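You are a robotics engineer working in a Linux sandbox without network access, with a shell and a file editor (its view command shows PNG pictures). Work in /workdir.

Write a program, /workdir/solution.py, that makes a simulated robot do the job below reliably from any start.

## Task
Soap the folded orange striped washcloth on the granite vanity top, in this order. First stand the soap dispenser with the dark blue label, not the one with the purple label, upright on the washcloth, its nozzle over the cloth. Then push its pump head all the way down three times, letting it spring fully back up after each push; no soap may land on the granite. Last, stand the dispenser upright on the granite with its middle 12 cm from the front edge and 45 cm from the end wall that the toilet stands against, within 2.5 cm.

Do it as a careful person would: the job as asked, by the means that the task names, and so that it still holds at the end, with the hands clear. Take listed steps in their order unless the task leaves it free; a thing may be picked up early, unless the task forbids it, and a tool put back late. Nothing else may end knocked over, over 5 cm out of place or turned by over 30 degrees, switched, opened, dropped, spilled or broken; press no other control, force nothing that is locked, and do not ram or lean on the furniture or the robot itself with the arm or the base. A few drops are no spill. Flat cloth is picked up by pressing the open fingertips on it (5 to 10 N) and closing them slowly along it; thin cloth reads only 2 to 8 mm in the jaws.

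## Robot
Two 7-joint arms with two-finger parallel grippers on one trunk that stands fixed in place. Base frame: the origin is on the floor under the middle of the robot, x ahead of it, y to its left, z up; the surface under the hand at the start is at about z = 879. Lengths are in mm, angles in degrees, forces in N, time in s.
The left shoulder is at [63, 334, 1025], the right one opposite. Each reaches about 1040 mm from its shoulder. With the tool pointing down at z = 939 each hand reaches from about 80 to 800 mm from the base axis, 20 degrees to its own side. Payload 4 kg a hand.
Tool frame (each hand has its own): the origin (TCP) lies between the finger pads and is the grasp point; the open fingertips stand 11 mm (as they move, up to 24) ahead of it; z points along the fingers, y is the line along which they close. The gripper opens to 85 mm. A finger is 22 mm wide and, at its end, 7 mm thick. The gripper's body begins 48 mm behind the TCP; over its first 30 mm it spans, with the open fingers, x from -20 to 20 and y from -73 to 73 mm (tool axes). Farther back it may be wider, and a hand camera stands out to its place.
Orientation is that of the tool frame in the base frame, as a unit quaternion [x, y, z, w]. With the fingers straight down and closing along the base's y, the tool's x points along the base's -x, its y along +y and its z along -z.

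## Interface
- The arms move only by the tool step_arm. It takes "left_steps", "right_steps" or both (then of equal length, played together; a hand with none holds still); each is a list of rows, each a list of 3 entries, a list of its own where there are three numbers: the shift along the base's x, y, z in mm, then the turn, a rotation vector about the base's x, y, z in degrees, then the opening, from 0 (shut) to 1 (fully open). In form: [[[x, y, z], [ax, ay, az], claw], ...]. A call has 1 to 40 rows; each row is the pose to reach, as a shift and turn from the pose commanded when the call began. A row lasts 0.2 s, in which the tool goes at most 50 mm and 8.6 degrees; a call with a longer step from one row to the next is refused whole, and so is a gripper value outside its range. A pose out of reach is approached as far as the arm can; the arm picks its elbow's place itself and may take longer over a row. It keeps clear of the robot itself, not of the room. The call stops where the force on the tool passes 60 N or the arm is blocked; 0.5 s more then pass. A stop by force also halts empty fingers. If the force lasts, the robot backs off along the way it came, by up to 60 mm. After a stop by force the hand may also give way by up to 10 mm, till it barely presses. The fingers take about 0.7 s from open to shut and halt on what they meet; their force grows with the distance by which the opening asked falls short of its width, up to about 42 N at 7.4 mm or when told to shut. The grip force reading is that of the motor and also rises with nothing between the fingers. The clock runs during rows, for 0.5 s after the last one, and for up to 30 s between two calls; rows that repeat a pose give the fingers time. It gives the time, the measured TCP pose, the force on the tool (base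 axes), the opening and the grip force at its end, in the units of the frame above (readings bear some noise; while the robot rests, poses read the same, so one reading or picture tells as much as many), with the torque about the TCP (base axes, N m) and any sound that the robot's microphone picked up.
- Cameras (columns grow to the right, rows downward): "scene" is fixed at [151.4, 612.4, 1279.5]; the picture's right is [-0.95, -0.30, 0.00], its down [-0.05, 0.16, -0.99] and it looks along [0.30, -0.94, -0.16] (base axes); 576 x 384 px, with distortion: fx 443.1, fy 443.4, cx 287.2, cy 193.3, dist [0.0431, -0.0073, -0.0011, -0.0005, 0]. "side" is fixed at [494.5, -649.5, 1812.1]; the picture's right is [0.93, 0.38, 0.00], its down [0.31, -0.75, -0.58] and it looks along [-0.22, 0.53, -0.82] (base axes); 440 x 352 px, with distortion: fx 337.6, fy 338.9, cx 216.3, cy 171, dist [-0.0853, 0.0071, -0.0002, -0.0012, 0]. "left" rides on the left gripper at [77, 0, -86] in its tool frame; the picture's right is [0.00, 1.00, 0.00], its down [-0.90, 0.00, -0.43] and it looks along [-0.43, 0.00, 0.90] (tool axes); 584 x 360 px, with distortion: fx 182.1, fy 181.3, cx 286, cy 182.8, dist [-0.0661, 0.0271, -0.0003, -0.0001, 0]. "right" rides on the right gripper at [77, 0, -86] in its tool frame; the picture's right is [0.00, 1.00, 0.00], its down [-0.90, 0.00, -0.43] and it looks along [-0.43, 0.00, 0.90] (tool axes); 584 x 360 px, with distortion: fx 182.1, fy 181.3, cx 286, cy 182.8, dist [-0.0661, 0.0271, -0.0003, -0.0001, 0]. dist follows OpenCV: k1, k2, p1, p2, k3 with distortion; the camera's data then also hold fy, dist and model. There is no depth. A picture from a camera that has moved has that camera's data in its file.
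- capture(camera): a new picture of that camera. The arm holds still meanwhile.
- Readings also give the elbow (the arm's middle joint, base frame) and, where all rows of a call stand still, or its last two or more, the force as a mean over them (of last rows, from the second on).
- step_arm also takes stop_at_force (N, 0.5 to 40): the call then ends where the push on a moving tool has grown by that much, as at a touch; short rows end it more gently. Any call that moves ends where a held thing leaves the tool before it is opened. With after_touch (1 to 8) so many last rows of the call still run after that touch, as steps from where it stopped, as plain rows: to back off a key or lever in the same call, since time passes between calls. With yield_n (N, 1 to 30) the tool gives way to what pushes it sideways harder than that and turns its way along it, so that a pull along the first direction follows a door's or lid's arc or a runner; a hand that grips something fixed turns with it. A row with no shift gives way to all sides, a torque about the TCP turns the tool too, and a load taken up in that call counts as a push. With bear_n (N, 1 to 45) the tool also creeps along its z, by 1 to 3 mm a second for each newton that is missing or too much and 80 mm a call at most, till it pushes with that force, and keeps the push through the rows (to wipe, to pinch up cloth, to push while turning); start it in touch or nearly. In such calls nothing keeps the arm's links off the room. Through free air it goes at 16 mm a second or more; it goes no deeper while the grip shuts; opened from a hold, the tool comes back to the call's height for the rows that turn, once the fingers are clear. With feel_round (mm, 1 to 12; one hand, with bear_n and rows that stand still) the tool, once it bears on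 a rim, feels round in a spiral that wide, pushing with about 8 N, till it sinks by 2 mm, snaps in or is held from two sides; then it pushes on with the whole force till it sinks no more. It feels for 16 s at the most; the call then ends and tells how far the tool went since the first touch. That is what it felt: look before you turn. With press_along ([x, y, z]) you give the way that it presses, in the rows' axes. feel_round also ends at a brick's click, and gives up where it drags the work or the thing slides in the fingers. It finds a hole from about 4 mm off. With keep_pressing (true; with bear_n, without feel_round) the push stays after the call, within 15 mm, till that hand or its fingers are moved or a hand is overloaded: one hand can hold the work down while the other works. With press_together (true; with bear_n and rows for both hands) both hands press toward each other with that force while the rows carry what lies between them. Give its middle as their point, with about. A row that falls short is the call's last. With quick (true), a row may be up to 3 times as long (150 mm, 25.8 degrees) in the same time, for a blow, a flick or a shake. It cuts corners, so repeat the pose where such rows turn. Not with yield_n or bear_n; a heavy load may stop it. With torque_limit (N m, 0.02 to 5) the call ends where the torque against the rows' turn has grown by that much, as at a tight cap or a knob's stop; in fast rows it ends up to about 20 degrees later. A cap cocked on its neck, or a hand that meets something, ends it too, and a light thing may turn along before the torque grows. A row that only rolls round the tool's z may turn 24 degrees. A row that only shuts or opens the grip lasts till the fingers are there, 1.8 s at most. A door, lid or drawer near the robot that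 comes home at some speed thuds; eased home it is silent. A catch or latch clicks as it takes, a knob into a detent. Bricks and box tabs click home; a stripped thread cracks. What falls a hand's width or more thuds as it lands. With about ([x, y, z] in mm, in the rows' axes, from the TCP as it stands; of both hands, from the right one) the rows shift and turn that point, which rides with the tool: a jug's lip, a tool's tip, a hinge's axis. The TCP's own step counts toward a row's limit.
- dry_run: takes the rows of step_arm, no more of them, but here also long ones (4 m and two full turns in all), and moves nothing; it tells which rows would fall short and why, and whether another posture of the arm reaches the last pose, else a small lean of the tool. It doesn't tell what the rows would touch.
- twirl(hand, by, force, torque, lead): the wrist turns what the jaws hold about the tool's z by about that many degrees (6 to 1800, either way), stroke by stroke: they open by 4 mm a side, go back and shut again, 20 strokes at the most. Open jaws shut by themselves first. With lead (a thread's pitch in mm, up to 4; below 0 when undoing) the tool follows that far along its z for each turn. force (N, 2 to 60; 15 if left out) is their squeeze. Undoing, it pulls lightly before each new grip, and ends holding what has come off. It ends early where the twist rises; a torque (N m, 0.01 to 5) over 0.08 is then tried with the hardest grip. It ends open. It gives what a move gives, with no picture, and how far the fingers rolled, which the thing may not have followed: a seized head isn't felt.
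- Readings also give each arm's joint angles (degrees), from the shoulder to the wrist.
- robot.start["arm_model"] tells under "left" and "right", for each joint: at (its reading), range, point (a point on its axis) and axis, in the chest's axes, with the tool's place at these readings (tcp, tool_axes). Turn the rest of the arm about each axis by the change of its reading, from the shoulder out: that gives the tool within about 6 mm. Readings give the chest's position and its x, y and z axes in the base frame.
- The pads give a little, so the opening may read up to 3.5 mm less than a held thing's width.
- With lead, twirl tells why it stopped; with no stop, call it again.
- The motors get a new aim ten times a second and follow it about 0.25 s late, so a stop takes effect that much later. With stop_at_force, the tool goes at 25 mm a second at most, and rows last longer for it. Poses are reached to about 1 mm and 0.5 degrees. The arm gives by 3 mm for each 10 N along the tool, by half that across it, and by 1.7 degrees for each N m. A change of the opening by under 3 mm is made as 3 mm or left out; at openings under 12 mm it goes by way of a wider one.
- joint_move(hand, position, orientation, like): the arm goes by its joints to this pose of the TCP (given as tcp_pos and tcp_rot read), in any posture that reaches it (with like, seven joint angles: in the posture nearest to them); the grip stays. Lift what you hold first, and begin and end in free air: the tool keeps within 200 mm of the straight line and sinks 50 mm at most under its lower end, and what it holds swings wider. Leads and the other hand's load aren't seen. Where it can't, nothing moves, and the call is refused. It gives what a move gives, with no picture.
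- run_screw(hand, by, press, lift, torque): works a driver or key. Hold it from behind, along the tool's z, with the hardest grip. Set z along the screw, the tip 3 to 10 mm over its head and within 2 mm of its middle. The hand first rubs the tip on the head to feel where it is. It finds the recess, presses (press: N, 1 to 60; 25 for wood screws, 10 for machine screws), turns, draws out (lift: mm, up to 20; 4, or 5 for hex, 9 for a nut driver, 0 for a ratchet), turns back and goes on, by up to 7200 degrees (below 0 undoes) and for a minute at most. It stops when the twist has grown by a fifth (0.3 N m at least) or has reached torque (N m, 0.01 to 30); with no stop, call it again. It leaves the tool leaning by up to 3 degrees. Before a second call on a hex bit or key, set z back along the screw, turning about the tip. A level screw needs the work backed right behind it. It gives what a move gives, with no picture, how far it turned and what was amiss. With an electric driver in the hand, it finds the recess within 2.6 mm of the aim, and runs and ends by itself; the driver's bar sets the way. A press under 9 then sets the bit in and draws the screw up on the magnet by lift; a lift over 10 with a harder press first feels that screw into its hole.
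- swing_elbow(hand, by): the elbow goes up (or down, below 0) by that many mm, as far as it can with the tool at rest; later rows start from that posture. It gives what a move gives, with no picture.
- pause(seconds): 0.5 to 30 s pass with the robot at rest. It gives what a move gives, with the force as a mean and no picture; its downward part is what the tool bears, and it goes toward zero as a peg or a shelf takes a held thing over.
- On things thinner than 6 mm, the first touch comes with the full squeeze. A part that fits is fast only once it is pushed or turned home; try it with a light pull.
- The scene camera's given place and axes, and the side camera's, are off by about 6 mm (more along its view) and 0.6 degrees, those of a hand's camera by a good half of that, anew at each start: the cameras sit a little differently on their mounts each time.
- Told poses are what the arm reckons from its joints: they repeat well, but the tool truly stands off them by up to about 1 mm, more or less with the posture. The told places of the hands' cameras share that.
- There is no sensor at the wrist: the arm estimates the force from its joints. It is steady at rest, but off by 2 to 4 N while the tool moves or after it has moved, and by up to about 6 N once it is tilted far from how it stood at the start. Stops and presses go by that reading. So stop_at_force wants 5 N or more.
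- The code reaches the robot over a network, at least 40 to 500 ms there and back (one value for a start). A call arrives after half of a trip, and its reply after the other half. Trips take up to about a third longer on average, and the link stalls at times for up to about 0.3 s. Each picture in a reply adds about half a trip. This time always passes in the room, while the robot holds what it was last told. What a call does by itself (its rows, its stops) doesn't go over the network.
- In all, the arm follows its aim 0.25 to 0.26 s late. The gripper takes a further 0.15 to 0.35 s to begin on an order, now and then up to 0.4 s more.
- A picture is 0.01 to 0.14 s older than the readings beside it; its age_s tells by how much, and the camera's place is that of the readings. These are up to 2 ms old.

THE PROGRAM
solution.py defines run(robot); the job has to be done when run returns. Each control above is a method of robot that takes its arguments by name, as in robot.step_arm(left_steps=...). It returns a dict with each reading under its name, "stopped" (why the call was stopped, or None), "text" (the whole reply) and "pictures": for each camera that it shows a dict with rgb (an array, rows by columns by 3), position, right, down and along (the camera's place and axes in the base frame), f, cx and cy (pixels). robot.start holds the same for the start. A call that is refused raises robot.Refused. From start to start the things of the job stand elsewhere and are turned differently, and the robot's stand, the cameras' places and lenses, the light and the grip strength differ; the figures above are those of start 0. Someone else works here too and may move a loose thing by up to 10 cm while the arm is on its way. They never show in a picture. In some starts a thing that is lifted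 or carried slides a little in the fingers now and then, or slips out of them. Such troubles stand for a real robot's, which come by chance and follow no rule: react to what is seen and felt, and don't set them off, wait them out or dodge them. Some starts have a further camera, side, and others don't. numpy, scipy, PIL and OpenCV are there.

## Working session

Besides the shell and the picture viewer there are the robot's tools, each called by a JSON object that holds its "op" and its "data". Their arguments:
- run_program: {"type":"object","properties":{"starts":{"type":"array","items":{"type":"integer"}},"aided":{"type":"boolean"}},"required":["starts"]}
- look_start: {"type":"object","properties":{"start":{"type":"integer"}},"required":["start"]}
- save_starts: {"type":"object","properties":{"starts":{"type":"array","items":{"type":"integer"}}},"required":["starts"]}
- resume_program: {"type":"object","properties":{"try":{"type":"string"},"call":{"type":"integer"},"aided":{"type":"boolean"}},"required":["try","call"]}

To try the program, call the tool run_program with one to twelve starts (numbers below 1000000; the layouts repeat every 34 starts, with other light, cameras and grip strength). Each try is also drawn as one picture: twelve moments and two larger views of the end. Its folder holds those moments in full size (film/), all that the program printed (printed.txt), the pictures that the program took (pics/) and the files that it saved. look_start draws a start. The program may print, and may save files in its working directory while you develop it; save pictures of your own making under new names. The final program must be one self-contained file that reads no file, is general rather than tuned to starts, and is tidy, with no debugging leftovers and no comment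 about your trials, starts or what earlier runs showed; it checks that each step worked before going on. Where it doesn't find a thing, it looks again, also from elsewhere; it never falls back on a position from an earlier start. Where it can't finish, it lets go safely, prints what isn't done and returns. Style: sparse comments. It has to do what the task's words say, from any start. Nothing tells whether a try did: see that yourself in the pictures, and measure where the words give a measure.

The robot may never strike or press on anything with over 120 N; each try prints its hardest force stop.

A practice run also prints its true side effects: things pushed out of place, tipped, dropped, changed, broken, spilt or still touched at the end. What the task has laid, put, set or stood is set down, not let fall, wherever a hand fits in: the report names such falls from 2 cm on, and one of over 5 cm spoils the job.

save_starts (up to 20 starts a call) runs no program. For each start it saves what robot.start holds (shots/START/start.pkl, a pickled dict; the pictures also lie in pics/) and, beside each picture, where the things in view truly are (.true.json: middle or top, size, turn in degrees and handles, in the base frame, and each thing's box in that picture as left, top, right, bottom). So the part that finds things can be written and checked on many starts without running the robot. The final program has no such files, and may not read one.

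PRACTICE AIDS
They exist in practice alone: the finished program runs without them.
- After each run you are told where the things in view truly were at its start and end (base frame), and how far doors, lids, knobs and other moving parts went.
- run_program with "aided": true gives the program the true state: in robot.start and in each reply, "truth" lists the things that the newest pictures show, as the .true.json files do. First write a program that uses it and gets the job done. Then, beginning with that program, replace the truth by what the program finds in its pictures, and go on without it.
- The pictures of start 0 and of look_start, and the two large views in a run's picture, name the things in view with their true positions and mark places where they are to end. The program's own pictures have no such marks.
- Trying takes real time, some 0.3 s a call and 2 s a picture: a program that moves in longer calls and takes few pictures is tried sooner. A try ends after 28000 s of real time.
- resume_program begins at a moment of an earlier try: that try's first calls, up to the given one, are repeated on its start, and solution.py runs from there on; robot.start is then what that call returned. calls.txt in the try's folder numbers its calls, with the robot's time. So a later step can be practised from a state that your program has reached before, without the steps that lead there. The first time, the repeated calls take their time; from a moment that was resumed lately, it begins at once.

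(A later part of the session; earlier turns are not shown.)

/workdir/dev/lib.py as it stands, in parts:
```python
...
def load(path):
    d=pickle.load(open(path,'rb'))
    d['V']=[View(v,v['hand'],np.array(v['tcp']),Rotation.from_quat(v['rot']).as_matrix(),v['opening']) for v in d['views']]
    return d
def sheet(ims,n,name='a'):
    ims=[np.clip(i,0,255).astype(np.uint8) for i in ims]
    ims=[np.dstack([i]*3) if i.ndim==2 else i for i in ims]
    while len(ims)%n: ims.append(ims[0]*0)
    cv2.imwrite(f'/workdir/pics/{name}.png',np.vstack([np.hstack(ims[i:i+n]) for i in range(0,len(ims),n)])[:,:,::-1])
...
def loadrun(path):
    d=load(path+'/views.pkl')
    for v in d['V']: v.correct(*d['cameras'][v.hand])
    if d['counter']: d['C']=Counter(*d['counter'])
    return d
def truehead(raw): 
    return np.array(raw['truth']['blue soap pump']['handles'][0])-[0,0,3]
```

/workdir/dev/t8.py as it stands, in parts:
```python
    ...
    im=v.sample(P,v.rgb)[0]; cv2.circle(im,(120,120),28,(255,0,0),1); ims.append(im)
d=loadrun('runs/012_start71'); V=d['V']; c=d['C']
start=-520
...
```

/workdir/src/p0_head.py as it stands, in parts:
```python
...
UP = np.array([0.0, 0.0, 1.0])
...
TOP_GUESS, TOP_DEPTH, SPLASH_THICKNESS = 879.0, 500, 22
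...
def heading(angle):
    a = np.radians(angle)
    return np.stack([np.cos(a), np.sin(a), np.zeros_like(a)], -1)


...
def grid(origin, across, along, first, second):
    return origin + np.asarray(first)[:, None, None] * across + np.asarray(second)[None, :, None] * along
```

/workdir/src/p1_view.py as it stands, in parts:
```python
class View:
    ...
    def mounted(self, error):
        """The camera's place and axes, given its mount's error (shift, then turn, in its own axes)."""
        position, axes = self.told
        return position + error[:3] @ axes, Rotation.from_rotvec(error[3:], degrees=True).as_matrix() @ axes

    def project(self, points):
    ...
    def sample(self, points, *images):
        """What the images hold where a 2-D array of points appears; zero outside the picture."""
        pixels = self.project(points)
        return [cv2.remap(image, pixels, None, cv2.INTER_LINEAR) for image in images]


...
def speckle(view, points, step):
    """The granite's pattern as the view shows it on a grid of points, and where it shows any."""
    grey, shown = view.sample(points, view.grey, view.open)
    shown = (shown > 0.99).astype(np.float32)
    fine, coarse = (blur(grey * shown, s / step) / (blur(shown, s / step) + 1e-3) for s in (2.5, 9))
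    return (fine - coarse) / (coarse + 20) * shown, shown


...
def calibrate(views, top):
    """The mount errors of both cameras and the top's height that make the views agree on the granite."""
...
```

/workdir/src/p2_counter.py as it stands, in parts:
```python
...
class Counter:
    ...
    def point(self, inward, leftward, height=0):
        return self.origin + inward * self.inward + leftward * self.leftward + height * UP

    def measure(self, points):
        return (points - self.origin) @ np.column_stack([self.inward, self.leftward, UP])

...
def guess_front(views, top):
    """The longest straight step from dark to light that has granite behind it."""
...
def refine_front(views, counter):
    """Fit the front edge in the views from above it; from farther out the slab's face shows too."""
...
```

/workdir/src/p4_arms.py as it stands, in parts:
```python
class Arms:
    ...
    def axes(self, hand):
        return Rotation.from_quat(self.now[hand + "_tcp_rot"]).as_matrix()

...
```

```bash
cd /workdir && cat src/p3_things.py src/p4_arms.py src/p5_plan.py
```

```text
def pooled(views, points, rating, validity):
    """The mean of a colour rating at these points over the views that show them, and their number."""
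    total, count = 0, 0
    for view in views:
        value, shown = view.sample(points, getattr(view, rating), getattr(view, validity))
        total, count = total + value * shown * view.trust, count + shown * view.trust
    return total / np.maximum(count, 1e-3), count


def find_cloth(views, counter, last_seen=None):
    """The middle of the cloth's upper face: that of the square which best fits what looks orange."""
    step = 4
    plane = counter.plane(CLOTH_HEIGHT, step)
    orange, count = pooled(views, plane, "orange", "lit")
    evidence = ndimage.grey_closing((np.minimum(orange, 0.6) / 0.3 - 1) * np.minimum(count / 0.7, 1), 5)
    cells = np.moveaxis(np.mgrid[-160:161:step, -160:161:step], 0, -1)
    score = 0
    for angle in range(0, 90, 5):
        outside = abs(cells @ heading(np.array([angle, angle + 90]))[:, :2].T).max(2) - CLOTH_SIDE / 2
        kernel = np.tanh(-outside / 6) * (outside < 25) / (outside < 0).sum()
        score = np.maximum(score, cv2.filter2D(evidence, -1, kernel, borderType=cv2.BORDER_CONSTANT))
    note("cloth", score.max())
    if score.max() < 0.65:
        return None
    fitting = plane[score > score.max() - 0.05]
    if last_seen is not None and np.linalg.norm(fitting - last_seen, axis=1).min() < 6:
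        return last_seen
    return fitting.mean(0)


def find_soap(views, counter, height):
    """The point at this height over the top under which the dark blue soap shows; the other soap is teal."""
    plane = counter.plane(height + SOAP_HEIGHT, 4)
    blue, count = pooled(views, plane, "blue", "open")
    score = blur(blue * count / (count + 0.3), 4)
    note("soap", score.max())
    return plane[np.unravel_index(score.argmax(), score.shape)] - UP * SOAP_HEIGHT if score.max() > 0.12 else None


def contrast(view, inner, outer):
    """Up to 1: how much paler each row of inner points looks than the outer points beside them."""
    (bright,), (dark,) = view.sample(inner, view.pale), view.sample(outer, view.pale)
    step = np.minimum(np.tanh((bright - dark) / 0.1), np.clip((bright - 0.85) / 0.25, 0, 1))
    return (step * (dark > 0)).mean(1).clip(0)


def find_head(views, guess, reach, rise):
    """The round white top of a pump head, within reach sideways and rise up or down of the guess."""
    rim = heading(np.arange(0, 360, 15.0))
    centre = guess
    for step in (2, 0.5):
        sideways, upward = np.arange(-reach, reach + step, step), np.arange(-rise, rise + step, step)
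        places = centre + np.reshape(np.meshgrid(sideways, sideways, upward), (3, -1)).T
        scores = np.concatenate([
            sum(view.trust ** 2 * contrast(view, part + rim * (HEAD_RADIUS - 2.5), part + rim * (HEAD_RADIUS + 2.5)) ** 3
                for view in views)
            for part in np.array_split(places[:, None], len(places) // 20000 + 1)])
        scores *= 1 - 0.004 * abs(places[:, 2] - guess[2])
        near = (scores >= scores.max() * 0.95) & (np.linalg.norm(places - places[scores.argmax()], axis=1) < 6)
        centre, reach, rise = places[near].mean(0), 3, min(rise, 3)
    note("head", scores.max(), *centre)
    return centre if scores.max() > 0.35 else None


def find_nozzle(views, head):
    """The nozzle's heading: a pale bar that stands out from the head, on the side of the label."""
    angles = np.arange(0, 360, 2.0)
    out, side = heading(angles)[:, None], heading(angles + 90)[:, None]
    bar = head - UP + out * np.arange(19, 43, 3)[:, None]
    band = head - UP * (HEAD_HEIGHT - LABEL_HEIGHT) + out * (BODY_SHORT - 2) + side * np.arange(-18, 19, 6)[:, None]
    scores = 0
    for view in views:
        flanks = [contrast(view, bar + sign * side * 1.5, bar + sign * side * 7.5) for sign in (-1, 1)]
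        label = view.sample(band, view.blue)[0].mean(1) * (out[:, 0] @ (view.position - head) > 0)
        scores = scores + view.trust ** 2 * np.minimum(*flanks) ** 2 + 0.1 * label
    scores = ndimage.gaussian_filter1d(scores, 1, mode="wrap")
    note("nozzle", angles[scores.argmax()], scores.max(), scores[abs(wrap(angles - angles[scores.argmax()])) > 30].max())
    return angles[scores.argmax()]


@dataclass
class Dispenser:
    """A standing dispenser: the middle of its head's top and its nozzle's heading."""
    head: np.ndarray
    nozzle: float

    def at(self, height):
        return self.head - UP * (HEAD_HEIGHT - height)

    def nozzle_points(self):
        return self.head + [heading(self.nozzle) * out - UP * down for out, down in ((20, 2), (30, 2), (40, 2), (46, 8))]


def find_dispenser(views, counter, cloth):
    """The blue dispenser, if it is seen standing: its head has to show above its soap."""
    foot = find_soap(views, counter, CLOTH_HEIGHT / 2)
    if foot is None:
        return None
    off_cloth = level_distance(foot, cloth) / CLOTH_SIDE
    foot[2] = counter.origin[2] + CLOTH_HEIGHT * (off_cloth < 0.55)
    head = find_head(views, foot + UP * HEAD_HEIGHT, 36, 20 if 0.35 < off_cloth < 0.85 else 6)
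    return None if head is None else Dispenser(head, find_nozzle(views, head))


def find_obstacles(views, counter, dispenser):
    """Points of what stands round the dispenser: whatever is dark in all views, and the other dispenser."""
    found = [counter.plane(height, 30)[-1] + counter.inward * 35 for height in range(20, 400, 30)]
    standing = True
    for height in range(40, 181, 20):
        plane = counter.plane(height, 8)
        dark, count = pooled(views, plane, "dark", "open")
        here = ndimage.binary_opening((dark > 0.8) & (count > 1.2), np.ones((2, 2))) & standing
        standing = ndimage.binary_dilation(here, iterations=2)
        found.append(plane[here & (level_distance(plane, dispenser.head) > BODY_LONG + 15)])
    head = find_head(views, dispenser.head * [1, 1, 0] + UP * (counter.origin[2] + OTHER_HEAD_HEIGHT), 200, 0)
    if head is not None and level_distance(head, dispenser.head) > 2 * BODY_SHORT:
        other = Dispenser(head, find_nozzle(views, head))
        ring = heading(np.arange(0, 360, 30.0))
        body = Rotation.from_euler("z", other.nozzle, degrees=True).apply(ring * [BODY_SHORT, BODY_LONG, 0])
        found += [other.nozzle_points() + 4 * UP, head + ring * HEAD_RADIUS, head - 40 * UP + ring * HEAD_RADIUS,
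                  head - 80 * UP + body, head - 120 * UP + body]
    return np.concatenate(found)


class Arms:
    """The robot's controls and its latest readings."""

    def __init__(self, robot):
        self.robot = robot
        self.now = dict(robot.start)
        self.asked = {hand: min(self.opening(hand), 85) for hand in HANDS}
        chest, axes = np.array(self.now["chest position"]), np.array(self.now["chest axes"])
        model = self.now["arm_model"]
        self.shoulder = {hand: chest + model[hand]["point"][1] @ axes for hand in HANDS}
        joints = np.array([*model["left"]["point"][1::2], model["left"]["tcp"]])
        self.upper_arm, self.forearm, self.hand_length = np.linalg.norm(np.diff(joints, axis=0), axis=1)

    def position(self, hand):
        return np.array(self.now[hand + "_tcp_pos"], float)

    def axes(self, hand):
        return Rotation.from_quat(self.now[hand + "_tcp_rot"]).as_matrix()

    def opening(self, hand):
        return self.now[hand + "_opening"]

    def push(self, hand):
        return self.now[hand + "_force"][2]

    def holds(self, hand):
        return self.asked[hand] == 0 and self.opening(hand) > 6

    def view(self, hand, picture=None):
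        picture = picture or self.robot.capture(camera=hand)["pictures"][hand]
        return View(picture, hand, self.position(hand), self.axes(hand), self.opening(hand))

    def strain(self, hand, position, axes):
        """How awkward a pose is with the elbow up: 0 when easy, over 1 when out of reach."""
        span = position - self.hand_length * axes[:, 2] - self.shoulder[hand]
        length, longest = np.linalg.norm(span), self.upper_arm + self.forearm
        inner = (self.upper_arm ** 2 + length ** 2 - self.forearm ** 2) / (2 * self.upper_arm * length)
        lean = np.arccos(span[2] / length) - np.arccos(min(inner, 1))
        forearm = span - self.upper_arm * (heading(bearing(span)) * np.sin(lean) + UP * np.cos(lean))
        bend = np.degrees(np.arccos(np.clip(forearm @ axes[:, 2] / self.forearm, -1, 1)))
        return max(0, (length - longest + 70) / 55, (330 - length) / 65, (-np.degrees(lean) - 10) / 30, (bend - 95) / 17)

    def rows(self, hand, shifts, turns):
        return {hand + "_steps": [[list(map(float, shift)), list(map(float, turn)), self.asked[hand] / 85]
                                  for shift, turn in zip(shifts, turns)]}

    def change(self, hand, position, axes):
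        turn = Rotation.from_matrix(axes @ self.axes(hand).T).as_rotvec(degrees=True)
        return position - self.position(hand), turn

    def reaches(self, hand, poses):
        shifts, turns = zip(*(self.change(hand, *pose) for pose in poses))
        return "would fall short" not in self.robot.dry_run(**self.rows(hand, shifts, turns))["text"]

    def play(self, hand, shifts, turns=None, **options):
        """Run rows, which count from the pose last commanded; tells why they were stopped, if so."""
        turns = np.zeros_like(shifts) if turns is None else turns
        self.now.update(self.robot.step_arm(**self.rows(hand, shifts, turns), **options))
        return self.now["stopped"]

    def move(self, hand, position, axes=None, pace=45):
        """Go straight through free air, easing in and out; pace is the longest row."""
        shift, turn = self.change(hand, position, self.axes(hand) if axes is None else axes)
        count = int(min(40, 1 + 1.5 * max(np.linalg.norm(shift) / pace, np.linalg.norm(turn) / 8 * 45 / max(pace, 25))))
        share = np.arange(1, count + 1)[:, None] / count
        share = share ** 2 * (3 - 2 * share)
        stopped = self.play(hand, share * shift, share * turn)
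        if stopped or np.linalg.norm(self.position(hand) - position) > 8:
            raise Trouble(f"the {hand} hand did not get where it was sent ({stopped or 'out of reach'})")

    def set_opening(self, hand, opening):
        if opening != self.asked[hand]:
            self.asked[hand] = opening
            self.play(hand, np.zeros((1, 3)))

    def turn_over(self, hand, height):
        """Bring the hand before its shoulder with the camera on top, where the wrist has room to turn."""
        for ahead in (390, 340, 440):
            position = self.shoulder[hand] * [1, 0.85, 0] + [ahead, 0, height]
            orientation = Rotation.from_matrix(tool_axes(-8 * np.sign(position[1]), 30)).as_quat()
            try:
                self.now.update(self.robot.joint_move(hand=hand, position=position.tolist(),
                                                      orientation=orientation.tolist(), like=[0, 0, 0, 70, 0, 80, 0]))
            except self.robot.Refused:
                continue
            if np.linalg.norm(self.position(hand) - position) < 10:
                return
        raise Trouble(f"the {hand} hand could not be turned over")


def other(hand):
    return HANDS[1 - HANDS.index(hand)]


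def grasp_pose(foot, azimuth, tilt, back=0):
    """The pose that has the collar between the pads near their tips, or one so far back from it."""
    axes = tool_axes(azimuth, tilt)
    return foot + UP * COLLAR_HEIGHT - (8 + back) * axes[:, 2], axes


def push_pose(point, azimuth, tilt):
    """The pose in which the lowest part of the shut fingertips is at this point."""
    axes = tool_axes(azimuth, tilt)
    return point - axes @ [-11 * min(tilt / 10, 1), 0, 24], axes


def clearance(points, pose, opening=GRASP_OPENING):
    """The least distance from these points to the gripper, as it comes in along its fingers to this pose."""
    boxes = gripper_boxes(opening)
    boxes[:, 0, 2] -= STANDOFF
    local = ((points - pose[0]) @ pose[1])[:, None]
    return np.linalg.norm(np.maximum(np.maximum(boxes[:, 0] - local, local - boxes[:, 1]), 0), axis=2).min(initial=100)


def rank_grasps(arms, dispenser, goal, obstacles):
    """Ways (hand, azimuth, tilt, azimuth at the goal) to move the dispenser by its collar, best first."""
    foot, ways = dispenser.at(0), []

    def cost(hand, place, azimuth, tilt):
        strain = max(arms.strain(hand, *grasp_pose(place + UP * up, azimuth, tilt, back))
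                     for up, back in ((0, 0), (CARRY_HEIGHT, 0), (0, STANDOFF)))
        if strain > 1:
            return np.inf
        near = obstacles[(level_distance(obstacles, place) < 250) & (obstacles[:, 2] > place[2] + 70)]
        crowding = max(0, 30 - clearance(near, grasp_pose(place, azimuth, tilt)))
        return 25 * strain ** 2 + crowding ** 2 / 10 + 0.3 * abs(wrap(azimuth - bearing(place - arms.shoulder[hand])))

    for hand, tilt in itertools.product(HANDS, range(30, 86, 5)):
        firsts, lasts = (bearing(place - arms.shoulder[hand]) + np.arange(-60, 61, 10) for place in (foot, goal))
        last_costs = np.array([cost(hand, goal, last, tilt) for last in lasts])
        for first in firsts:
            room = min(clearance(dispenser.nozzle_points(), grasp_pose(foot, first, tilt), opening)
                       for opening in (2 * HEAD_RADIUS, GRASP_OPENING))
            costs = last_costs + 0.2 * abs(wrap(lasts - first))
            total = cost(hand, foot, first, tilt) + costs.min() + 0.7 * abs(tilt - 40) + 3 * max(0, 12 - room)
            if room > 6 and np.isfinite(total):
                ways.append((total, hand, first, tilt, lasts[costs.argmin()]))
    return [way[1:] for way in sorted(ways)]


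def detour(counter, start, end, obstacles):
    """The corner of a short way over the top that keeps the dispenser's body off the obstacles."""
    tree = spatial.cKDTree(obstacles[:, :2])
    offsets = np.arange(-200, 201, 20)
    corners = grid((start + end) / 2, counter.inward, counter.leftward, offsets, offsets).reshape(-1, 3)
    inward = counter.measure(corners)[:, 0]
    corners = corners[(inward > 2 * BODY_LONG) & (inward < TOP_DEPTH - BODY_LONG)]
    costs = 0.05 * level_distance(corners, (start + end) / 2)
    for tip in (start, end):
        gaps = tree.query(np.linspace(tip, corners, 25)[..., :2])[0] - BODY_LONG
        costs = costs + level_distance(corners, tip) * (1 + (np.maximum(0, 35 - gaps) ** 2).mean(0) / 100)
    return corners[costs.argmin()]


def rank_vantages(arms, counter, hand, targets):
    """High poses from which this hand's camera sees the targets, out of the other arm's way, best first."""
    middle, poses = np.mean(targets, 0), []
    busy = np.concatenate([np.linspace(arms.shoulder[other(hand)], target, 12) for target in targets])
    for distance, direction in itertools.product(range(250, 701, 50), range(-105, 106, 15)):
        spot = (middle - distance * heading(direction)) * [1, 1, 0] + UP * (counter.origin[2] + LOOK_HEIGHT)
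        natural = bearing(spot - arms.shoulder[hand])
        azimuth = natural + np.clip(wrap(direction - natural), -60, 60)
        aside = wrap(direction - azimuth)
        tilt = np.clip(np.degrees(np.arctan2(distance * np.cos(np.radians(aside)), LOOK_HEIGHT)) + 5, 35, 60)
        pose = spot, tool_axes(azimuth, tilt)
        strain = arms.strain(hand, *pose)
        own_side = (spot - middle)[1] * arms.shoulder[hand][1] > 0
        if (own_side and abs(spot[1]) < 450 and counter.measure(spot)[0] < 300 and strain < 0.7
                and level_distance(busy, spot).min() > 270):
            poses.append((distance + 3 * abs(aside) + 100 * strain, len(poses), pose))
    return [pose for *_, pose in sorted(poses)]
```

```bash
cd /workdir && cat src/p6_job.py dev/hooks.py dev/lib.py
```

```text
class Job:
    def __init__(self, robot):
        self.arms = Arms(robot)
        self.views = [self.arms.view(hand, robot.start["pictures"][hand]) for hand in HANDS]
        self.top, self.cameras = TOP_GUESS, None
        self.counter = self.cloth = self.goal = self.dispenser = self.obstacles = None
        self.pushes = 0
        self.to_do = ["stand the dispenser on the cloth", "push the pump three times", "stand it at its place"]

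    # Looking

    def snap(self, *hands):
        views = [self.arms.view(hand) for hand in hands or HANDS]
        for view in views if self.cameras else ():
            view.correct(*self.cameras[view.hand])
        self.views += views
        return views

    def travel(self, hand, position, axes):
        """Take an empty hand to a pose, over the heads of the things on the top."""
        here, height = self.arms.position(hand), self.top + TRAVEL_HEIGHT
        turn = np.linalg.norm(self.arms.change(hand, position, axes)[1])
        if level_distance(here, position) > 20 or turn > 12:
            if here[2] < height - 5:
                self.arms.move(hand, here + UP * (height - here[2]))
            if position[2] < height - 5:
                self.arms.move(hand, position + UP * (height - position[2]), axes)
        self.arms.move(hand, position, axes)

    def go_to_first(self, hand, poses):
        for pose in poses[:8]:
            if self.arms.reaches(hand, [pose]):
                self.travel(hand, *pose)
                return

    def watch(self, hand, *targets, skip=0):
        self.go_to_first(hand, rank_vantages(self.arms, self.counter, hand, targets)[skip:])

    def map_top(self):
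        """Calibrate the cameras on all the views so far and fit the front edge; tells if that worked."""
        for view in self.views:
            view.position, view.axes = view.told
        calibration = calibrate(self.views, self.top)
        if calibration is None:
            return False
        errors, self.top = calibration
        for view in self.views:
            view.position, view.axes = view.mounted(errors[view.hand])
        self.cameras = {hand: (errors[hand], *exposure) for hand, exposure in exposures(self.views, self.top).items()}
        for view in self.views:
            view.correct(*self.cameras[view.hand])
        counter = guess_front(self.views, self.top)
        self.counter = counter and refine_front(self.views, counter)
        return self.counter is not None

    def find_things(self):
        """Turn the hands over and find the top, the cloth and the blue soap, looking round if need be."""
        for hand in HANDS:
            self.arms.turn_over(hand, self.top + LOOK_HEIGHT + 10)
            self.arms.set_opening(hand, GRASP_OPENING)
        homes = {hand: self.arms.position(hand) for hand in HANDS}
        for azimuth, tilt in ((0, 0), (0, 55), (-40, 45), (40, 45)):
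            for hand in HANDS if tilt else ():
                self.go_to_first(hand, [(homes[hand] + 80 * heading(0), tool_axes(azimuth, tilt))])
            self.snap()
            if self.map_top():
                self.cloth, soap = find_cloth(self.views, self.counter), find_soap(self.views, self.counter, 0)
                if self.cloth is not None and soap is not None:
                    return soap
        raise Trouble("the granite top, the cloth or the blue dispenser was not found")

    def look_for_wall(self):
        """Work along the front edge to the right till the end wall has been seen from near enough."""
        start = place = self.counter.measure(self.cloth)[1]
        for inward in (60, 130, 60, 130):
            spot = self.counter.point(inward, place, LOOK_HEIGHT)
            azimuth = bearing(spot - self.arms.shoulder["right"])
            azimuth += np.clip(wrap(self.counter.angle - 60 - azimuth), -30, 30)
            poses = [(spot - back * heading(azimuth), tool_axes(azimuth, tilt))
                     for back in (0, 60, 120, 180) for tilt in (30, 40, 50, 60)]
            self.go_to_first("right", [pose for pose in poses if self.arms.strain("right", *pose) < 0.9])
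            self.snap("right")
            wall = find_end_wall(self.views, self.counter, start)
            if wall is not None and place - wall < GOAL_FROM_WALL + 50:
                return
            place = place - 150 if wall is None else wall + GOAL_FROM_WALL

    def survey(self):
        soap = self.find_things()
        self.look_for_wall()
        for hand in HANDS:
            self.watch(hand, soap)
        self.snap()
        wall = find_end_wall(self.views, self.counter, self.counter.measure(self.cloth)[1]) if self.map_top() else None
        if wall is None:
            raise Trouble("the front edge or the end wall was not found")
        self.goal = self.counter.point(GOAL_FROM_EDGE, wall + GOAL_FROM_WALL)
        self.locate(soap)
        self.obstacles = find_obstacles(self.views, self.counter, self.dispenser)

    def locate(self, near):
        """Find the dispenser and the cloth in fresh pictures; tells whether a hand had to move for it."""
        views = []
        for attempt in range(4):
            for hand in HANDS if attempt else ():
                self.watch(hand, near, skip=3 * (attempt - 1))
            views += self.snap()
            cloth = find_cloth(views, self.counter, self.cloth)
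            self.cloth = self.cloth if cloth is None else cloth
            self.cloth_seen = cloth is not None
            dispenser = find_dispenser(views, self.counter, self.cloth)
            if dispenser is not None:
                self.dispenser = dispenser
                return attempt > 0
        raise Trouble("the blue dispenser was not seen standing")

    # Moving the dispenser

    def choose_grasp(self, goal):
        foot = self.dispenser.at(0)
        for hand, first, tilt, last in rank_grasps(self.arms, self.dispenser, goal, self.obstacles)[:12]:
            self.watch(other(hand), foot, goal)
            up = UP * CARRY_HEIGHT
            if self.arms.reaches(hand, [grasp_pose(foot + 2 * up, first, tilt, STANDOFF), grasp_pose(foot, first, tilt),
                                        grasp_pose(foot + up, first, tilt), grasp_pose(goal + up, last, tilt),
                                        grasp_pose(goal, last, tilt), grasp_pose(goal, last, tilt, STANDOFF)]):
                return hand, first, tilt, last
        raise Trouble("no hand reaches both the dispenser and its place")

    def pick(self, hand, azimuth, tilt):
        """Shut the fingers on the collar, looking again on the way in; tells whether they hold it."""
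        arms, planned = self.arms, self.dispenser
        self.travel(hand, *grasp_pose(planned.at(0), azimuth, tilt, STANDOFF))
        arms.set_opening(hand, GRASP_OPENING)
        moved_away = self.locate(planned.at(0))
        seen = self.dispenser
        if moved_away or level_distance(seen.head, planned.head) > 15 or abs(wrap(seen.nozzle - planned.nozzle)) > 12:
            return False
        arms.move(hand, *grasp_pose(seen.at(0), azimuth, tilt, STANDOFF / 2), pace=20)
        head = find_head(self.snap(), seen.head, 10, 0)
        if head is not None:
            seen.head = head
            arms.move(hand, *grasp_pose(seen.at(0), azimuth, tilt), pace=12)
            arms.set_opening(hand, 0)
            if abs(arms.opening(hand) - 2 * HEAD_RADIUS) < 5:
                return True
        self.let_go(hand)
        return False

    def carry(self, hand, foot, azimuth, tilt):
        """Take the held dispenser to low over this place."""
        foot = foot + UP * (self.top + CARRY_HEIGHT - foot[2])
        self.arms.move(hand, *grasp_pose(foot, azimuth, tilt), pace=20)
        if not self.arms.holds(hand):
            raise Trouble("the dispenser slipped out of the fingers")

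    def set_down(self, hand, surface):
        """Lower the held dispenser till it bears on the surface, at about this height."""
        arms = self.arms
        lowest = surface + COLLAR_HEIGHT - 8 * arms.axes(hand)[2, 2]
        for _ in range(4):
            before = arms.position(hand)[2]
            depths = np.arange(3, max(before - lowest, 0) + 16, 3)[:40]
            if not arms.play(hand, -depths[:, None] * UP, stop_at_force=7) or not arms.holds(hand):
                break
            height = arms.position(hand)[2]
            if height < lowest + 4 or height > before - 3:
                return
        raise Trouble("the dispenser did not come to stand")

    def let_go(self, hand):
        self.arms.set_opening(hand, GRASP_OPENING)
        self.arms.move(hand, self.arms.position(hand) - STANDOFF * self.arms.axes(hand)[:, 2], pace=25)

    def transfer(self, onto_cloth):
        """One go at standing the dispenser on the cloth or at its last place; it ends with a new look."""
        goal = self.cloth if onto_cloth else self.goal
        hand, first, tilt, last = self.choose_grasp(goal)
        if not self.pick(hand, first, tilt):
            self.locate(self.dispenser.at(0))
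            return
        start = self.dispenser.at(0)
        corner = detour(self.counter, start, goal, self.obstacles)
        midway = first + wrap(last - first) * level_distance(start, corner) / (
            level_distance(start, corner) + level_distance(corner, goal) + 1)
        try:
            self.carry(hand, start, first, tilt)
            self.carry(hand, corner, midway, tilt)
            for _ in range(3):
                self.carry(hand, goal, last, tilt)
                cloth = find_cloth(self.snap(), self.counter, goal) if onto_cloth else None
                if cloth is None or level_distance(cloth, goal) < 12:
                    break
                goal = self.cloth = cloth
            self.set_down(hand, goal[2])
        except Trouble as trouble:
            print(f"Trying again: {trouble}.")
            if self.arms.holds(hand):
                self.carry(hand, corner, midway, tilt)
                self.carry(hand, start, first, tilt)
                self.set_down(hand, start[2])
        self.let_go(hand)
        self.locate(goal)

    def stands_on_cloth(self):
        tip = self.dispenser.head + NOZZLE_REACH * heading(self.dispenser.nozzle)
        return (level_distance(self.dispenser.head, self.cloth) < 25
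                and level_distance(tip, self.cloth) < CLOTH_SIDE / 2 - 15)

    def stands_at_goal(self):
        return level_distance(self.dispenser.head, self.goal) < 10

    def stand(self, onto_cloth):
        stands = self.stands_on_cloth if onto_cloth else self.stands_at_goal
        for _ in range(6):
            if stands():
                return
            self.transfer(onto_cloth)
        if not stands():
            raise Trouble("the dispenser could not be stood in its place")

    # Pumping

    def choose_push(self, worker):
        """The most upright way (hand, azimuth, tilt) to push the head, with the hand at work if it can."""
        head = self.dispenser.head
        for tilt, hand in itertools.product(range(0, 61, 5), (worker, other(worker))):
            azimuth = bearing(head - self.arms.shoulder[hand])
            poses = [push_pose(head + UP * up, azimuth, tilt + 20 * (hand != worker)) for up in (45, -40)]
            if max(self.arms.strain(hand, *pose) for pose in poses) < 0.85 and self.arms.reaches(hand, poses):
                return hand, azimuth, tilt + 20 * (hand != worker)
        raise Trouble("no hand reaches the pump head")

    def stroke(self, hand, azimuth, tilt):
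        """Push the head till it is felt on its end stop, and rise clear again; tells whether it went down."""
        arms = self.arms
        arms.move(hand, *push_pose(self.dispenser.head + 10 * UP, azimuth, tilt), pace=15)
        idle, above = arms.push(hand), arms.position(hand)
        track, depth = [(above[2], 0)], 0
        while track[-1][1] < PUSH_FORCE and depth < 85:
            step = 20 if depth == 0 else np.clip((PUSH_FORCE + 6 - track[-1][1]) / 3, 3, 12)
            depth += step
            if arms.play(hand, -UP * step * np.array([[1 / 3], [2 / 3], [1], [1], [1]])):
                break
            track.append((arms.position(hand)[2], arms.push(hand) - idle))
        arms.play(hand, UP * (depth + 35) * np.linspace(0.1, 1, 10)[:, None])
        heights, forces = np.transpose(track)
        note("stroke", *np.round(np.column_stack([heights - self.dispenser.head[2], forces]).ravel(), 1))
        if forces[-1] < PUSH_FORCE - 8:
            return False
        travel = np.interp(4, forces, heights) - heights[-1]
        yielding = (np.interp(forces[-1] - 6, forces, heights) - heights[-1]) / 6
        return travel > PUMP_STROKE and yielding < 0.35

    def pump(self):
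        misses, rest = 0, None
        while self.pushes < PUSHES:
            self.stand(onto_cloth=True)
            worker = min(HANDS, key=lambda hand: np.linalg.norm(self.arms.position(hand) - self.dispenser.head))
            hand, azimuth, tilt = self.choose_push(worker)
            if hand != worker:
                self.watch(worker, self.cloth)
            head = self.dispenser.head
            self.travel(hand, *push_pose(head + 45 * UP, azimuth, tilt))
            self.arms.set_opening(hand, 0)
            if self.locate(self.cloth) or level_distance(head, self.dispenser.head) > 15 or not self.stands_on_cloth():
                misses += 1
            elif self.stroke(hand, azimuth, tilt):
                self.pushes += 1
            else:
                raise Trouble("the pump head was not felt to go all the way down")
            if misses > 4:
                raise Trouble("the dispenser did not stay in view on the cloth")
        self.locate(self.cloth)

    def withdraw(self):
        """Set down what a hand still holds, and raise both hands clear."""
        for hand in HANDS:
            try:
                if self.arms.holds(hand):
                    self.set_down(hand, self.top)
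                    self.let_go(hand)
                here = self.arms.position(hand)
                if here[2] < self.top + TRAVEL_HEIGHT:
                    self.arms.move(hand, here + UP * (self.top + TRAVEL_HEIGHT + 20 - here[2]))
            except (Trouble, self.arms.robot.Refused) as trouble:
                print(f"The {hand} hand stays where it is: {trouble}.")

    def do(self):
        self.survey()
        for step in (lambda: self.stand(onto_cloth=True), self.pump, lambda: self.stand(onto_cloth=False)):
            step()
            del self.to_do[0]


def run(robot):
    job = Job(robot)
    try:
        job.do()
    except (Trouble, robot.Refused) as trouble:
        print(f"Stopped: {trouble}. Not done: {'; '.join(job.to_do)}.")
    else:
        print("Done: the cloth is soaped and the dispenser stands at its place.")
    job.withdraw()

# ---- development hooks ----
import pickle as _pickle, traceback as _tb, time as _time
_L = []
_S = dict(truth={}, rel=None, t=0, events=[], views=[], errs=[])
def note(*a):
    _L.append('   ' + ' '.join(f'{x:.2f}' if isinstance(x, (float, np.floating)) else str(x) for x in a))
def _event(s):
    _S['events'].append(f"t={_S['t']:.0f} {s}"); _L.append('!! ' + s)
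class _Proxy:
    def __init__(self, robot):
        self._r = robot; self.start = robot.start; self.Refused = robot.Refused; self._see(robot.start); self.n = 0; self.last = robot.start
    def _see(self, r, hand=None):
        for t in r.get('truth') or []:
            n = t['name']; old = _S['truth'].get(n); _S['truth'][n] = t
            if old is None or 'centre' not in t or 'clip' in n or n == 'blue soap pump': continue
            d = np.array(t['centre']) - old['centre']
            if n == 'blue soap bottle':
                held = [h for h in HANDS if self.last[h + '_grip_force'] > 10 and 5 < self.last[h + '_opening'] < 60]
                if held and hand:
                    p = np.array(self.last[held[0] + '_tcp_pos']); R = Rotation.from_quat(self.last[held[0] + '_tcp_rot']).as_matrix()
                    az = bearing(R[:, 1]) + 90; c = t['centre'] - p
                    rel = np.array([c @ heading(az), c @ heading(az + 90), c[2], wrap(t['yaw'] - az), t['tilt']])
                    if _S['rel'] is not None and abs(rel - _S['rel']).max() > 2.5: _event(f'slide {np.round(rel - _S["rel"], 0).tolist()}')
                    if _S['rel'] is None: note('rel', *rel)
                    _S['rel'] = rel; continue
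                if held: continue
                if _S['rel'] is not None: _S['rel'] = None; note('released', t['centre'], t['yaw'], t['tilt']); continue
            if np.linalg.norm(d) > 3.5: _event(f"moved {n} {d.tolist()} yaw {old.get('yaw')}>{t.get('yaw')} tilt {t.get('tilt')}")
    def __getattr__(self, name):
        def call(**k):
            try: r = getattr(self._r, name)(**k)
            except self.Refused as e: _event(f'refused {name} {e}'); raise
            self.n += 1
            hand = k.get('hand') or k.get('camera') or ('left' if 'left_steps' in k else 'right')
            if name == 'capture': _L.append(f'{self.n} capture {hand}')
            elif name == 'dry_run':
                if 'would fall short' in r['text']: _L.append(f'{self.n} dry {hand} ' + r['text'][:300].replace('\n', ' '))
            else:
                self.last = r; _S['t'] = r['time_s']
                _L.append(f"{self.n} {name} {hand} t={r['time_s']} p={r[hand + '_tcp_pos']} F={r[hand + '_force']} o={r[hand + '_opening']}/{r[hand + '_grip_force']} q={np.round(r[hand + '_joint angles']).astype(int).tolist()} {r['stopped'] or ''}")
                extra = [x for x in r['text'].split('\n') if x and not x.startswith(('left_', 'right_', 'chest', 'time_s')) and 'as much as was asked' not in x and 'joints allow' not in x]
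                if extra: _event(str(extra)[:260])
            self._see(r, None if name == 'capture' else hand)
            return r
        return call
_view0 = Arms.view
def _view(self, hand, picture=None):
    picture = picture or self.robot.capture(camera=hand)['pictures'][hand]
    _S['views'].append(dict(picture, hand=hand, tcp=self.now[hand + '_tcp_pos'], rot=self.now[hand + '_tcp_rot'], opening=self.opening(hand), truth=dict(_S['truth']), t=_S['t']))
    return _view0(self, hand, picture)
Arms.view = _view
def _wrap(cls, name, after=None):
    f = getattr(cls, name)
    def g(self, *a, **k):
        _L.append(f'> {name} {[np.round(x).tolist() if isinstance(x, (np.ndarray, float)) else x for x in a]} {k or ""}')
        r = f(self, *a, **k)
        if after: after(self, r)
        return r
    setattr(cls, name, g)
def _true_goal():
    V = _S['truth'].get('vanity top')
    return V and np.array(V['top']) - 40 * heading(V['yaw'] - 180.) + 30 * heading(V['yaw'] - 90.)
def _located(job, r):
    T = _S['truth']; p = T.get('blue soap pump'); b = T.get('blue soap bottle')
    if r: _event('had to look again')
    if p and b:
        e = job.dispenser.head - p['handles'][0] + [0, 0, 3]; n = wrap(job.dispenser.nozzle - b['yaw'] + 90); c = (job.cloth - T['orange washcloth']['centre'])[:2]
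        note('ERR head', *e, 'nozzle', n, 'cloth', *c); _S['errs'].append([np.linalg.norm(e[:2]), abs(e[2]), abs(n), np.linalg.norm(c)])
_wrap(Job, 'locate', _located)
_wrap(Job, 'choose_grasp', lambda j, r: (note('grasp', *r), _S.setdefault('plans', []).append(f'{r[0][0]}{r[1]:.0f}/{r[2]}/{r[3]:.0f}')))
_wrap(Job, 'choose_push', lambda j, r: (note('push', *r), _S.__setitem__('push', f'{r[0][0]}{r[1]:.0f}/{r[2]}')))
_wrap(Job, 'map_top', lambda j, r: note('top', j.top, j.cameras and {h: (np.round(c[0], 2).tolist(), c[1].astype(int).tolist(), round(c[2], 2)) for h, c in j.cameras.items()}, j.counter))
for _n in ('pick', 'carry', 'set_down', 'let_go', 'stroke', 'watch', 'look_for_wall', 'withdraw'): _wrap(Job, _n)
_init0 = Job.__init__
def _init(self, robot): _init0(self, robot); _S['job'] = self
Job.__init__ = _init
_run0 = run
def run(robot):
    t0 = _time.process_time()
    try: _run0(_Proxy(robot))
    except Exception: print(_tb.format_exc()[-900:])
    job = _S['job']; g = _true_goal()
    s = f"plans {_S.get('plans')} {_S.get('push')} cpu {_time.process_time() - t0:.0f} trust {job.cameras and [round(c[2], 2) for c in job.cameras.values()]}"
    if g is not None and job.goal is not None and _S['errs']:
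        s += f" goal {np.round(job.goal - g).astype(int).tolist()} end {np.round(_S['truth']['blue soap bottle']['centre'] - g)[:2].tolist()} maxerr {np.round(np.max(_S['errs'], 0), 1).tolist()}"
    print(s); print('\n'.join(_S['events'][:14]))
    open('log.txt', 'w').write('\n'.join(_L) + '\n')
    _pickle.dump(dict(views=_S['views'], truth=_S['truth'], obstacles=job.obstacles, cameras=job.cameras, top=job.top, counter=job.counter and (job.counter.origin, job.counter.angle)), open('views.pkl', 'wb'))
import glob,pickle,time,sys
for f in sorted(glob.glob('/workdir/src/p*.py')): exec(compile(open(f).read(),f,'exec'))
NOTES=[]
def note(*a): NOTES.append(a)
def load(path):
    d=pickle.load(open(path,'rb'))
    d['V']=[View(v,v['hand'],np.array(v['tcp']),Rotation.from_quat(v['rot']).as_matrix(),v['opening']) for v in d['views']]
    return d
def sheet(ims,n,name='a'):
    ims=[np.clip(i,0,255).astype(np.uint8) for i in ims]
    ims=[np.dstack([i]*3) if i.ndim==2 else i for i in ims]
    while len(ims)%n: ims.append(ims[0]*0)
    cv2.imwrite(f'/workdir/pics/{name}.png',np.vstack([np.hstack(ims[i:i+n]) for i in range(0,len(ims),n)])[:,:,::-1])
np.set_printoptions(precision=2,suppress=True,linewidth=170)
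def loadrun(path):
    d=load(path+'/views.pkl')
    for v in d['V']: v.correct(*d['cameras'][v.hand])
    if d['counter']: d['C']=Counter(*d['counter'])
    return d
def truehead(raw): 
    return np.array(raw['truth']['blue soap pump']['handles'][0])-[0,0,3]
```

```bash
cd /workdir && ls runs | tail -5 && cat > dev/t9.py <<'E'
exec(open('/workdir/dev/lib.py').read())
d=loadrun('runs/012_start43')
ims=[]
for i,(v,raw) in enumerate(zip(d['V'],d['views'])):
    if 'blue soap pump' not in raw['truth']: continue
    h=truehead(raw); p=v.project(h); dist=np.linalg.norm(h-v.position)
    r=max(8,int(182*45/dist))
    if i>=len(d['V'])-12:
        c=cv2.getRectSubPix(v.rgb,(2*r,2*r),(float(p[0]),float(p[1])))
        ims.append(cv2.resize(c,(240,240),interpolation=cv2.INTER_CUBIC))
        rim=heading(np.arange(0,360,15.))
        print(i,v.hand,int(dist),np.round(v.sample((h+rim*11.5)[None],v.pale)[0][0][::2],2),np.round(v.sample((h+rim*16.5)[None],v.pale)[0][0][::2],2))
sheet(ims,6)
E
python3 dev/t9.py
```

```text
010_start37
010_start41
010_start42
012_start43
012_start71
34 left 445 [1.39 1.37 1.31 1.17 1.27 1.07 1.1  1.13 1.26 1.38 1.42 1.45] [1.1  0.93 0.9  0.71 1.28 0.8  1.07 1.09 1.19 0.63 0.85 1.06]
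35 right 161 [1.25 1.22 1.09 1.   1.05 0.99 1.03 1.19 1.26 1.29 1.3  1.28] [0.77 0.82 0.36 0.39 1.06 0.75 0.66 0.81 0.8  0.74 0.56 0.9 ]
36 left 446 [0.88 0.84 0.86 0.94 1.07 0.9  0.89 0.85 0.87 0.86 0.84 0.87] [0.77 0.82 0.81 0.68 1.23 0.76 0.98 0.96 1.07 0.61 0.55 0.64]
37 right 120 [1.08 1.12 1.11 1.14 1.15 1.11 1.13 1.11 0.94 0.95 0.99 1.02] [0.94 0.91 0.43 0.49 1.26 0.89 0.72 0.83 0.58 0.62 0.55 0.68]
38 left 445 [1.41 1.4  1.36 1.19 1.3  1.08 1.19 1.2  1.32 1.37 1.45 1.44] [1.11 0.98 0.9  0.71 1.33 0.87 1.17 1.09 1.19 0.67 0.85 1.08]
39 right 204 [1.47 1.46 1.39 1.31 1.31 1.19 1.26 1.34 1.45 1.47 1.46 1.46] [1.07 0.98 0.54 0.47 1.38 0.8  0.61 1.1  1.26 1.27 0.94 1.13]
40 left 446 [1.22 1.26 1.18 1.07 1.21 1.05 1.09 1.21 1.25 1.21 1.27 1.27] [0.99 0.89 0.81 0.62 1.19 0.82 1.03 1.05 1.1  0.63 0.73 0.87]
41 right 161 [1.29 1.25 1.16 1.11 1.1  1.04 1.09 1.18 1.3  1.32 1.33 1.32] [0.88 0.78 0.37 0.34 1.12 0.78 0.68 0.83 0.83 0.71 0.5  0.89]
42 left 446 [1.1  1.07 1.04 1.02 1.26 0.98 0.92 0.95 1.08 1.05 1.1  1.05] [0.99 0.98 0.93 0.75 1.4  0.82 1.   1.13 1.17 0.55 0.67 0.79]
43 right 118 [1.04 1.08 1.04 1.07 1.16 1.05 1.06 0.99 0.84 0.94 1.   1.01] [0.99 0.87 0.44 0.5  1.25 0.82 0.69 0.73 0.55 0.6  0.7  0.66]
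44 left 446 [1.5  1.47 1.36 1.26 1.4  1.21 1.26 1.42 1.46 1.46 1.5  1.49] [1.13 1.04 0.96 0.7  1.39 0.96 1.17 1.23 1.23 0.77 0.86 1.03]
45 right 203 [1.36 1.33 1.29 1.21 1.19 1.08 1.14 1.21 1.31 1.37 1.39 1.38] [0.92 0.89 0.59 0.53 1.21 0.66 0.54 1.04 1.07 1.17 0.86 1.04]
```

View /workdir/pics/a.png

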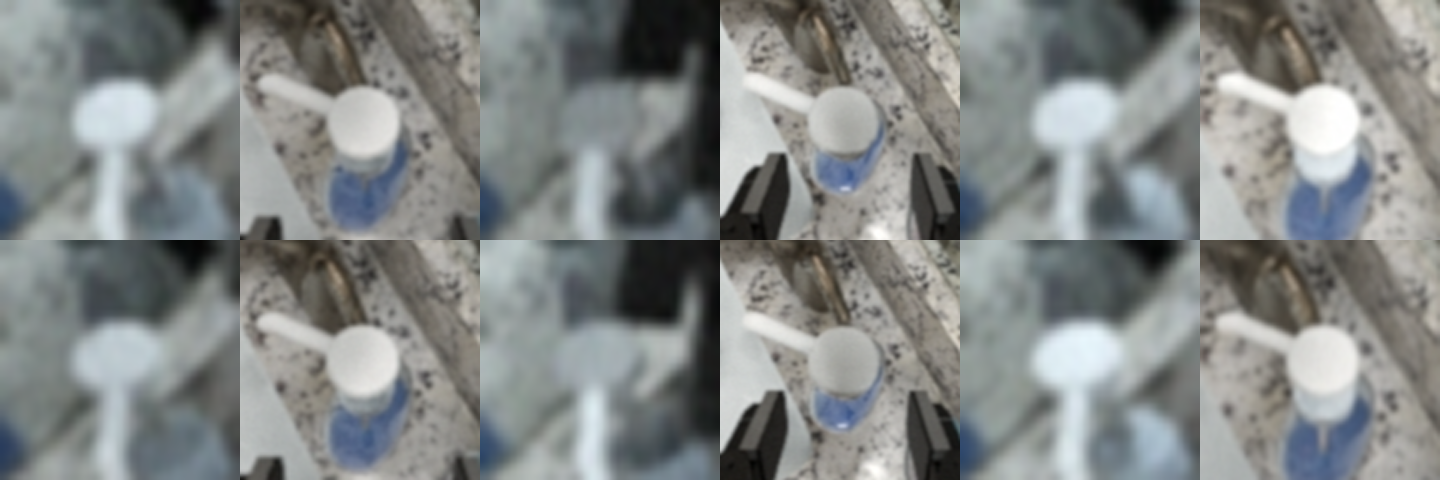

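```bash
cd /workdir && cat > dev/t10.py <<'E'
exec(open('/workdir/dev/lib.py').read())
import matplotlib; matplotlib.use('Agg'); import matplotlib.pyplot as plt
d=loadrun('runs/012_start71')
C=d['C']; V=d['V']
for i,v in enumerate(V): print(i,v.hand,np.round(C.measure(v.position)),np.round(v.axes[2]@np.column_stack([C.inward,C.leftward,UP]),2))
start=C.measure(np.array(d['truth']['orange washcloth']['centre']))[1]
def sweep(views,minb):
    places, scores = start - np.arange(0, 1100, 4), []
    pos=np.array([v.position for v in views])
    apart=spatial.distance.cdist(pos,pos)>minb
    for place in places:
        face = grid(C.point(20, place), UP, C.inward, np.arange(10, 90, 3), np.arange(0, TOP_DEPTH - 40, 3))
        P=np.array([np.tanh(speckle(v, face, 3)[0] / 0.04).ravel()*(C.measure(v.position)[1] > place + 150) for v in views])
        scores.append((P@P.T*apart).sum()/P.shape[1])
    return places,np.array(scores)
fig,ax=plt.subplots(3,1,figsize=(12,8))
for a,m in zip(ax,(1,100,150)):
    a.plot(*sweep(V,m))
plt.savefig('pics/a.png')
E
python3 dev/t10.py
```

```text
Traceback (most recent call last):
  File "/workdir/dev/t10.py", line 2, in <module>
    import matplotlib; matplotlib.use('Agg'); import matplotlib.pyplot as plt
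    ^^^^^^^^^^^^^^^^^
ModuleNotFoundError: No module named 'matplotlib'
```

View /workdir/pics/a.png

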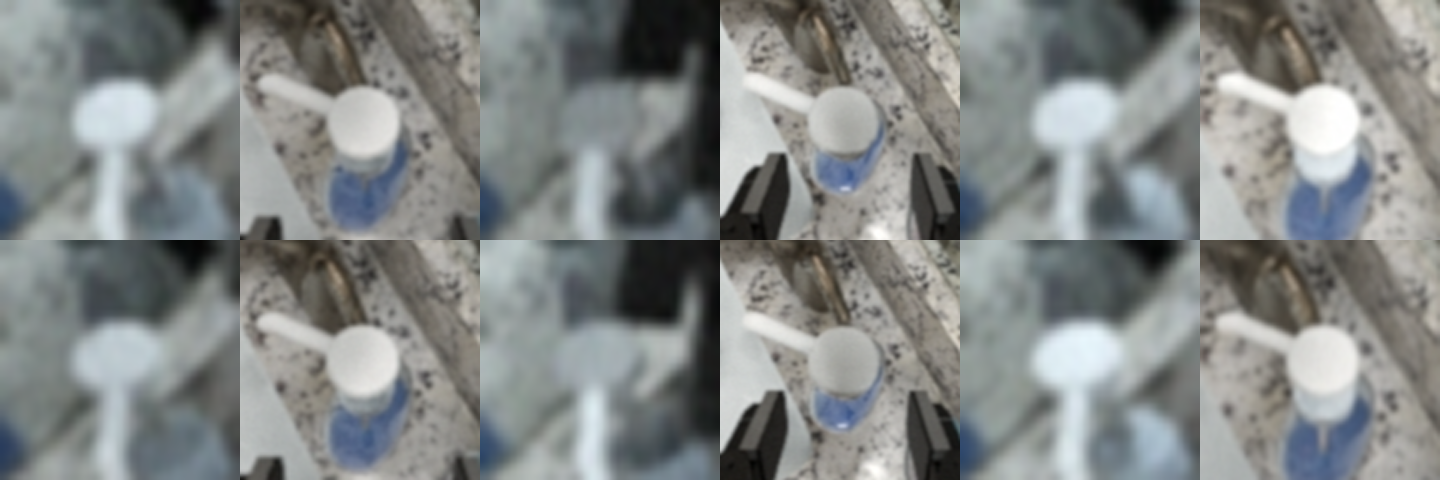

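```bash
cd /workdir && cat >> dev/lib.py <<'E'

def plot(curves,name='a',w=1100,h=130):
    ims=[]
    for x,y,*lab in curves:
        im=np.full((h,w,3),255,np.uint8); lo,hi=min(y.min(),0),y.max()
        pts=np.column_stack([(x-x.min())/np.ptp(x)*(w-1),(h-5)-(y-lo)/(hi-lo+1e-9)*(h-10)]).astype(np.int32)
        cv2.polylines(im,[pts],False,(0,0,200),1); cv2.putText(im,f'{lab} max {hi:.2f} at {x[y.argmax()]:.0f}',(300,15),0,0.5,(0,0,0)); im[-1]=0
        ims.append(im)
    sheet(ims,1,name)
E
sed -i '/matplotlib/d; /^fig,ax/,$d' dev/t10.py && cat >> dev/t10.py <<'E'
plot([(*sweep(V,m),m) for m in (1,100,150)])
E
python3 dev/t10.py
```

```text
0 left [-177.  -49.  451.] [ 0.3  -0.31 -0.9 ]
1 right [-347. -269.  454.] [ 0.3  -0.31 -0.9 ]
2 left [  52. -135.  485.] [ 0.05 -0.06 -1.  ]
3 right [-349. -535.  488.] [ 0.06 -0.04 -1.  ]
4 right [  45. -508.  475.] [ 0.28 -0.31 -0.91]
5 right [  38. -540.  470.] [ 0.32 -0.47 -0.82]
6 right [ -23. -683.  469.] [ 0.28 -0.49 -0.82]
7 left [147. -69. 474.] [ 0.09 -0.32 -0.94]
8 right [ -74. -450.  477.] [ 0.32  0.09 -0.94]
```

View /workdir/pics/a.png

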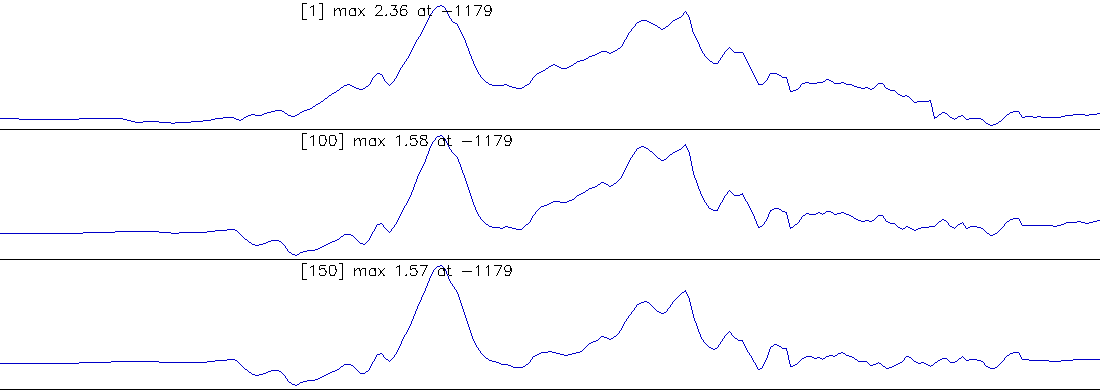

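```bash
cd /workdir && cat > dev/t10.py <<'E'
exec(open('/workdir/dev/lib.py').read())
def sweep(views,C,start,minb=100):
    places, scores = start - np.arange(0, 1100, 4), []
    pos=np.array([v.position for v in views])
    apart=(spatial.distance.cdist(pos,pos)>minb).astype(np.float32)
    for place in places:
        face = grid(C.point(20, place), UP, C.inward, np.arange(10, 90, 3), np.arange(0, TOP_DEPTH - 40, 3))
        P=np.array([np.tanh(speckle(v, face, 3)[0] / 0.04)*(C.measure(v.position)[1] > place + 150) for v in views])
        P=P-ndimage.uniform_filter1d(P,15,axis=2)*HP
        scores.append((P*np.tensordot(apart,P,1)).sum(0).mean(0))
    return places,np.array(scores)
ims=[];cur=[]
for r in ['012_start71','012_start43','010_start37','010_start41']:
    try: d=loadrun('runs/'+r); C=d['C']; V=d['V']
    except KeyError:
        d=load('runs/'+r+'/views.pkl'); V=d['V']; e,top=calibrate(V,879)
        for v in V: v.position,v.axes=v.mounted(e[v.hand])
        C=refine_front(V,guess_front(V,top)); d['truth']=d['views'][-1].get('truth')
    V=V[:9]
    start=-450 if '37' in r or '71' in r else 0
    for HP in (0,1):
        p,s=sweep(V,C,start)
        ims.append(cv2.resize(128+s.T*128/np.percentile(s,99.7),(550,154)))
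        b=ndimage.uniform_filter1d(s,15,axis=1)
        cur.append((p,np.median(b,1),r,HP))
sheet(ims,2,'b'); plot(cur,h=90)
E
python3 dev/t10.py
```

```text
(no output)
```

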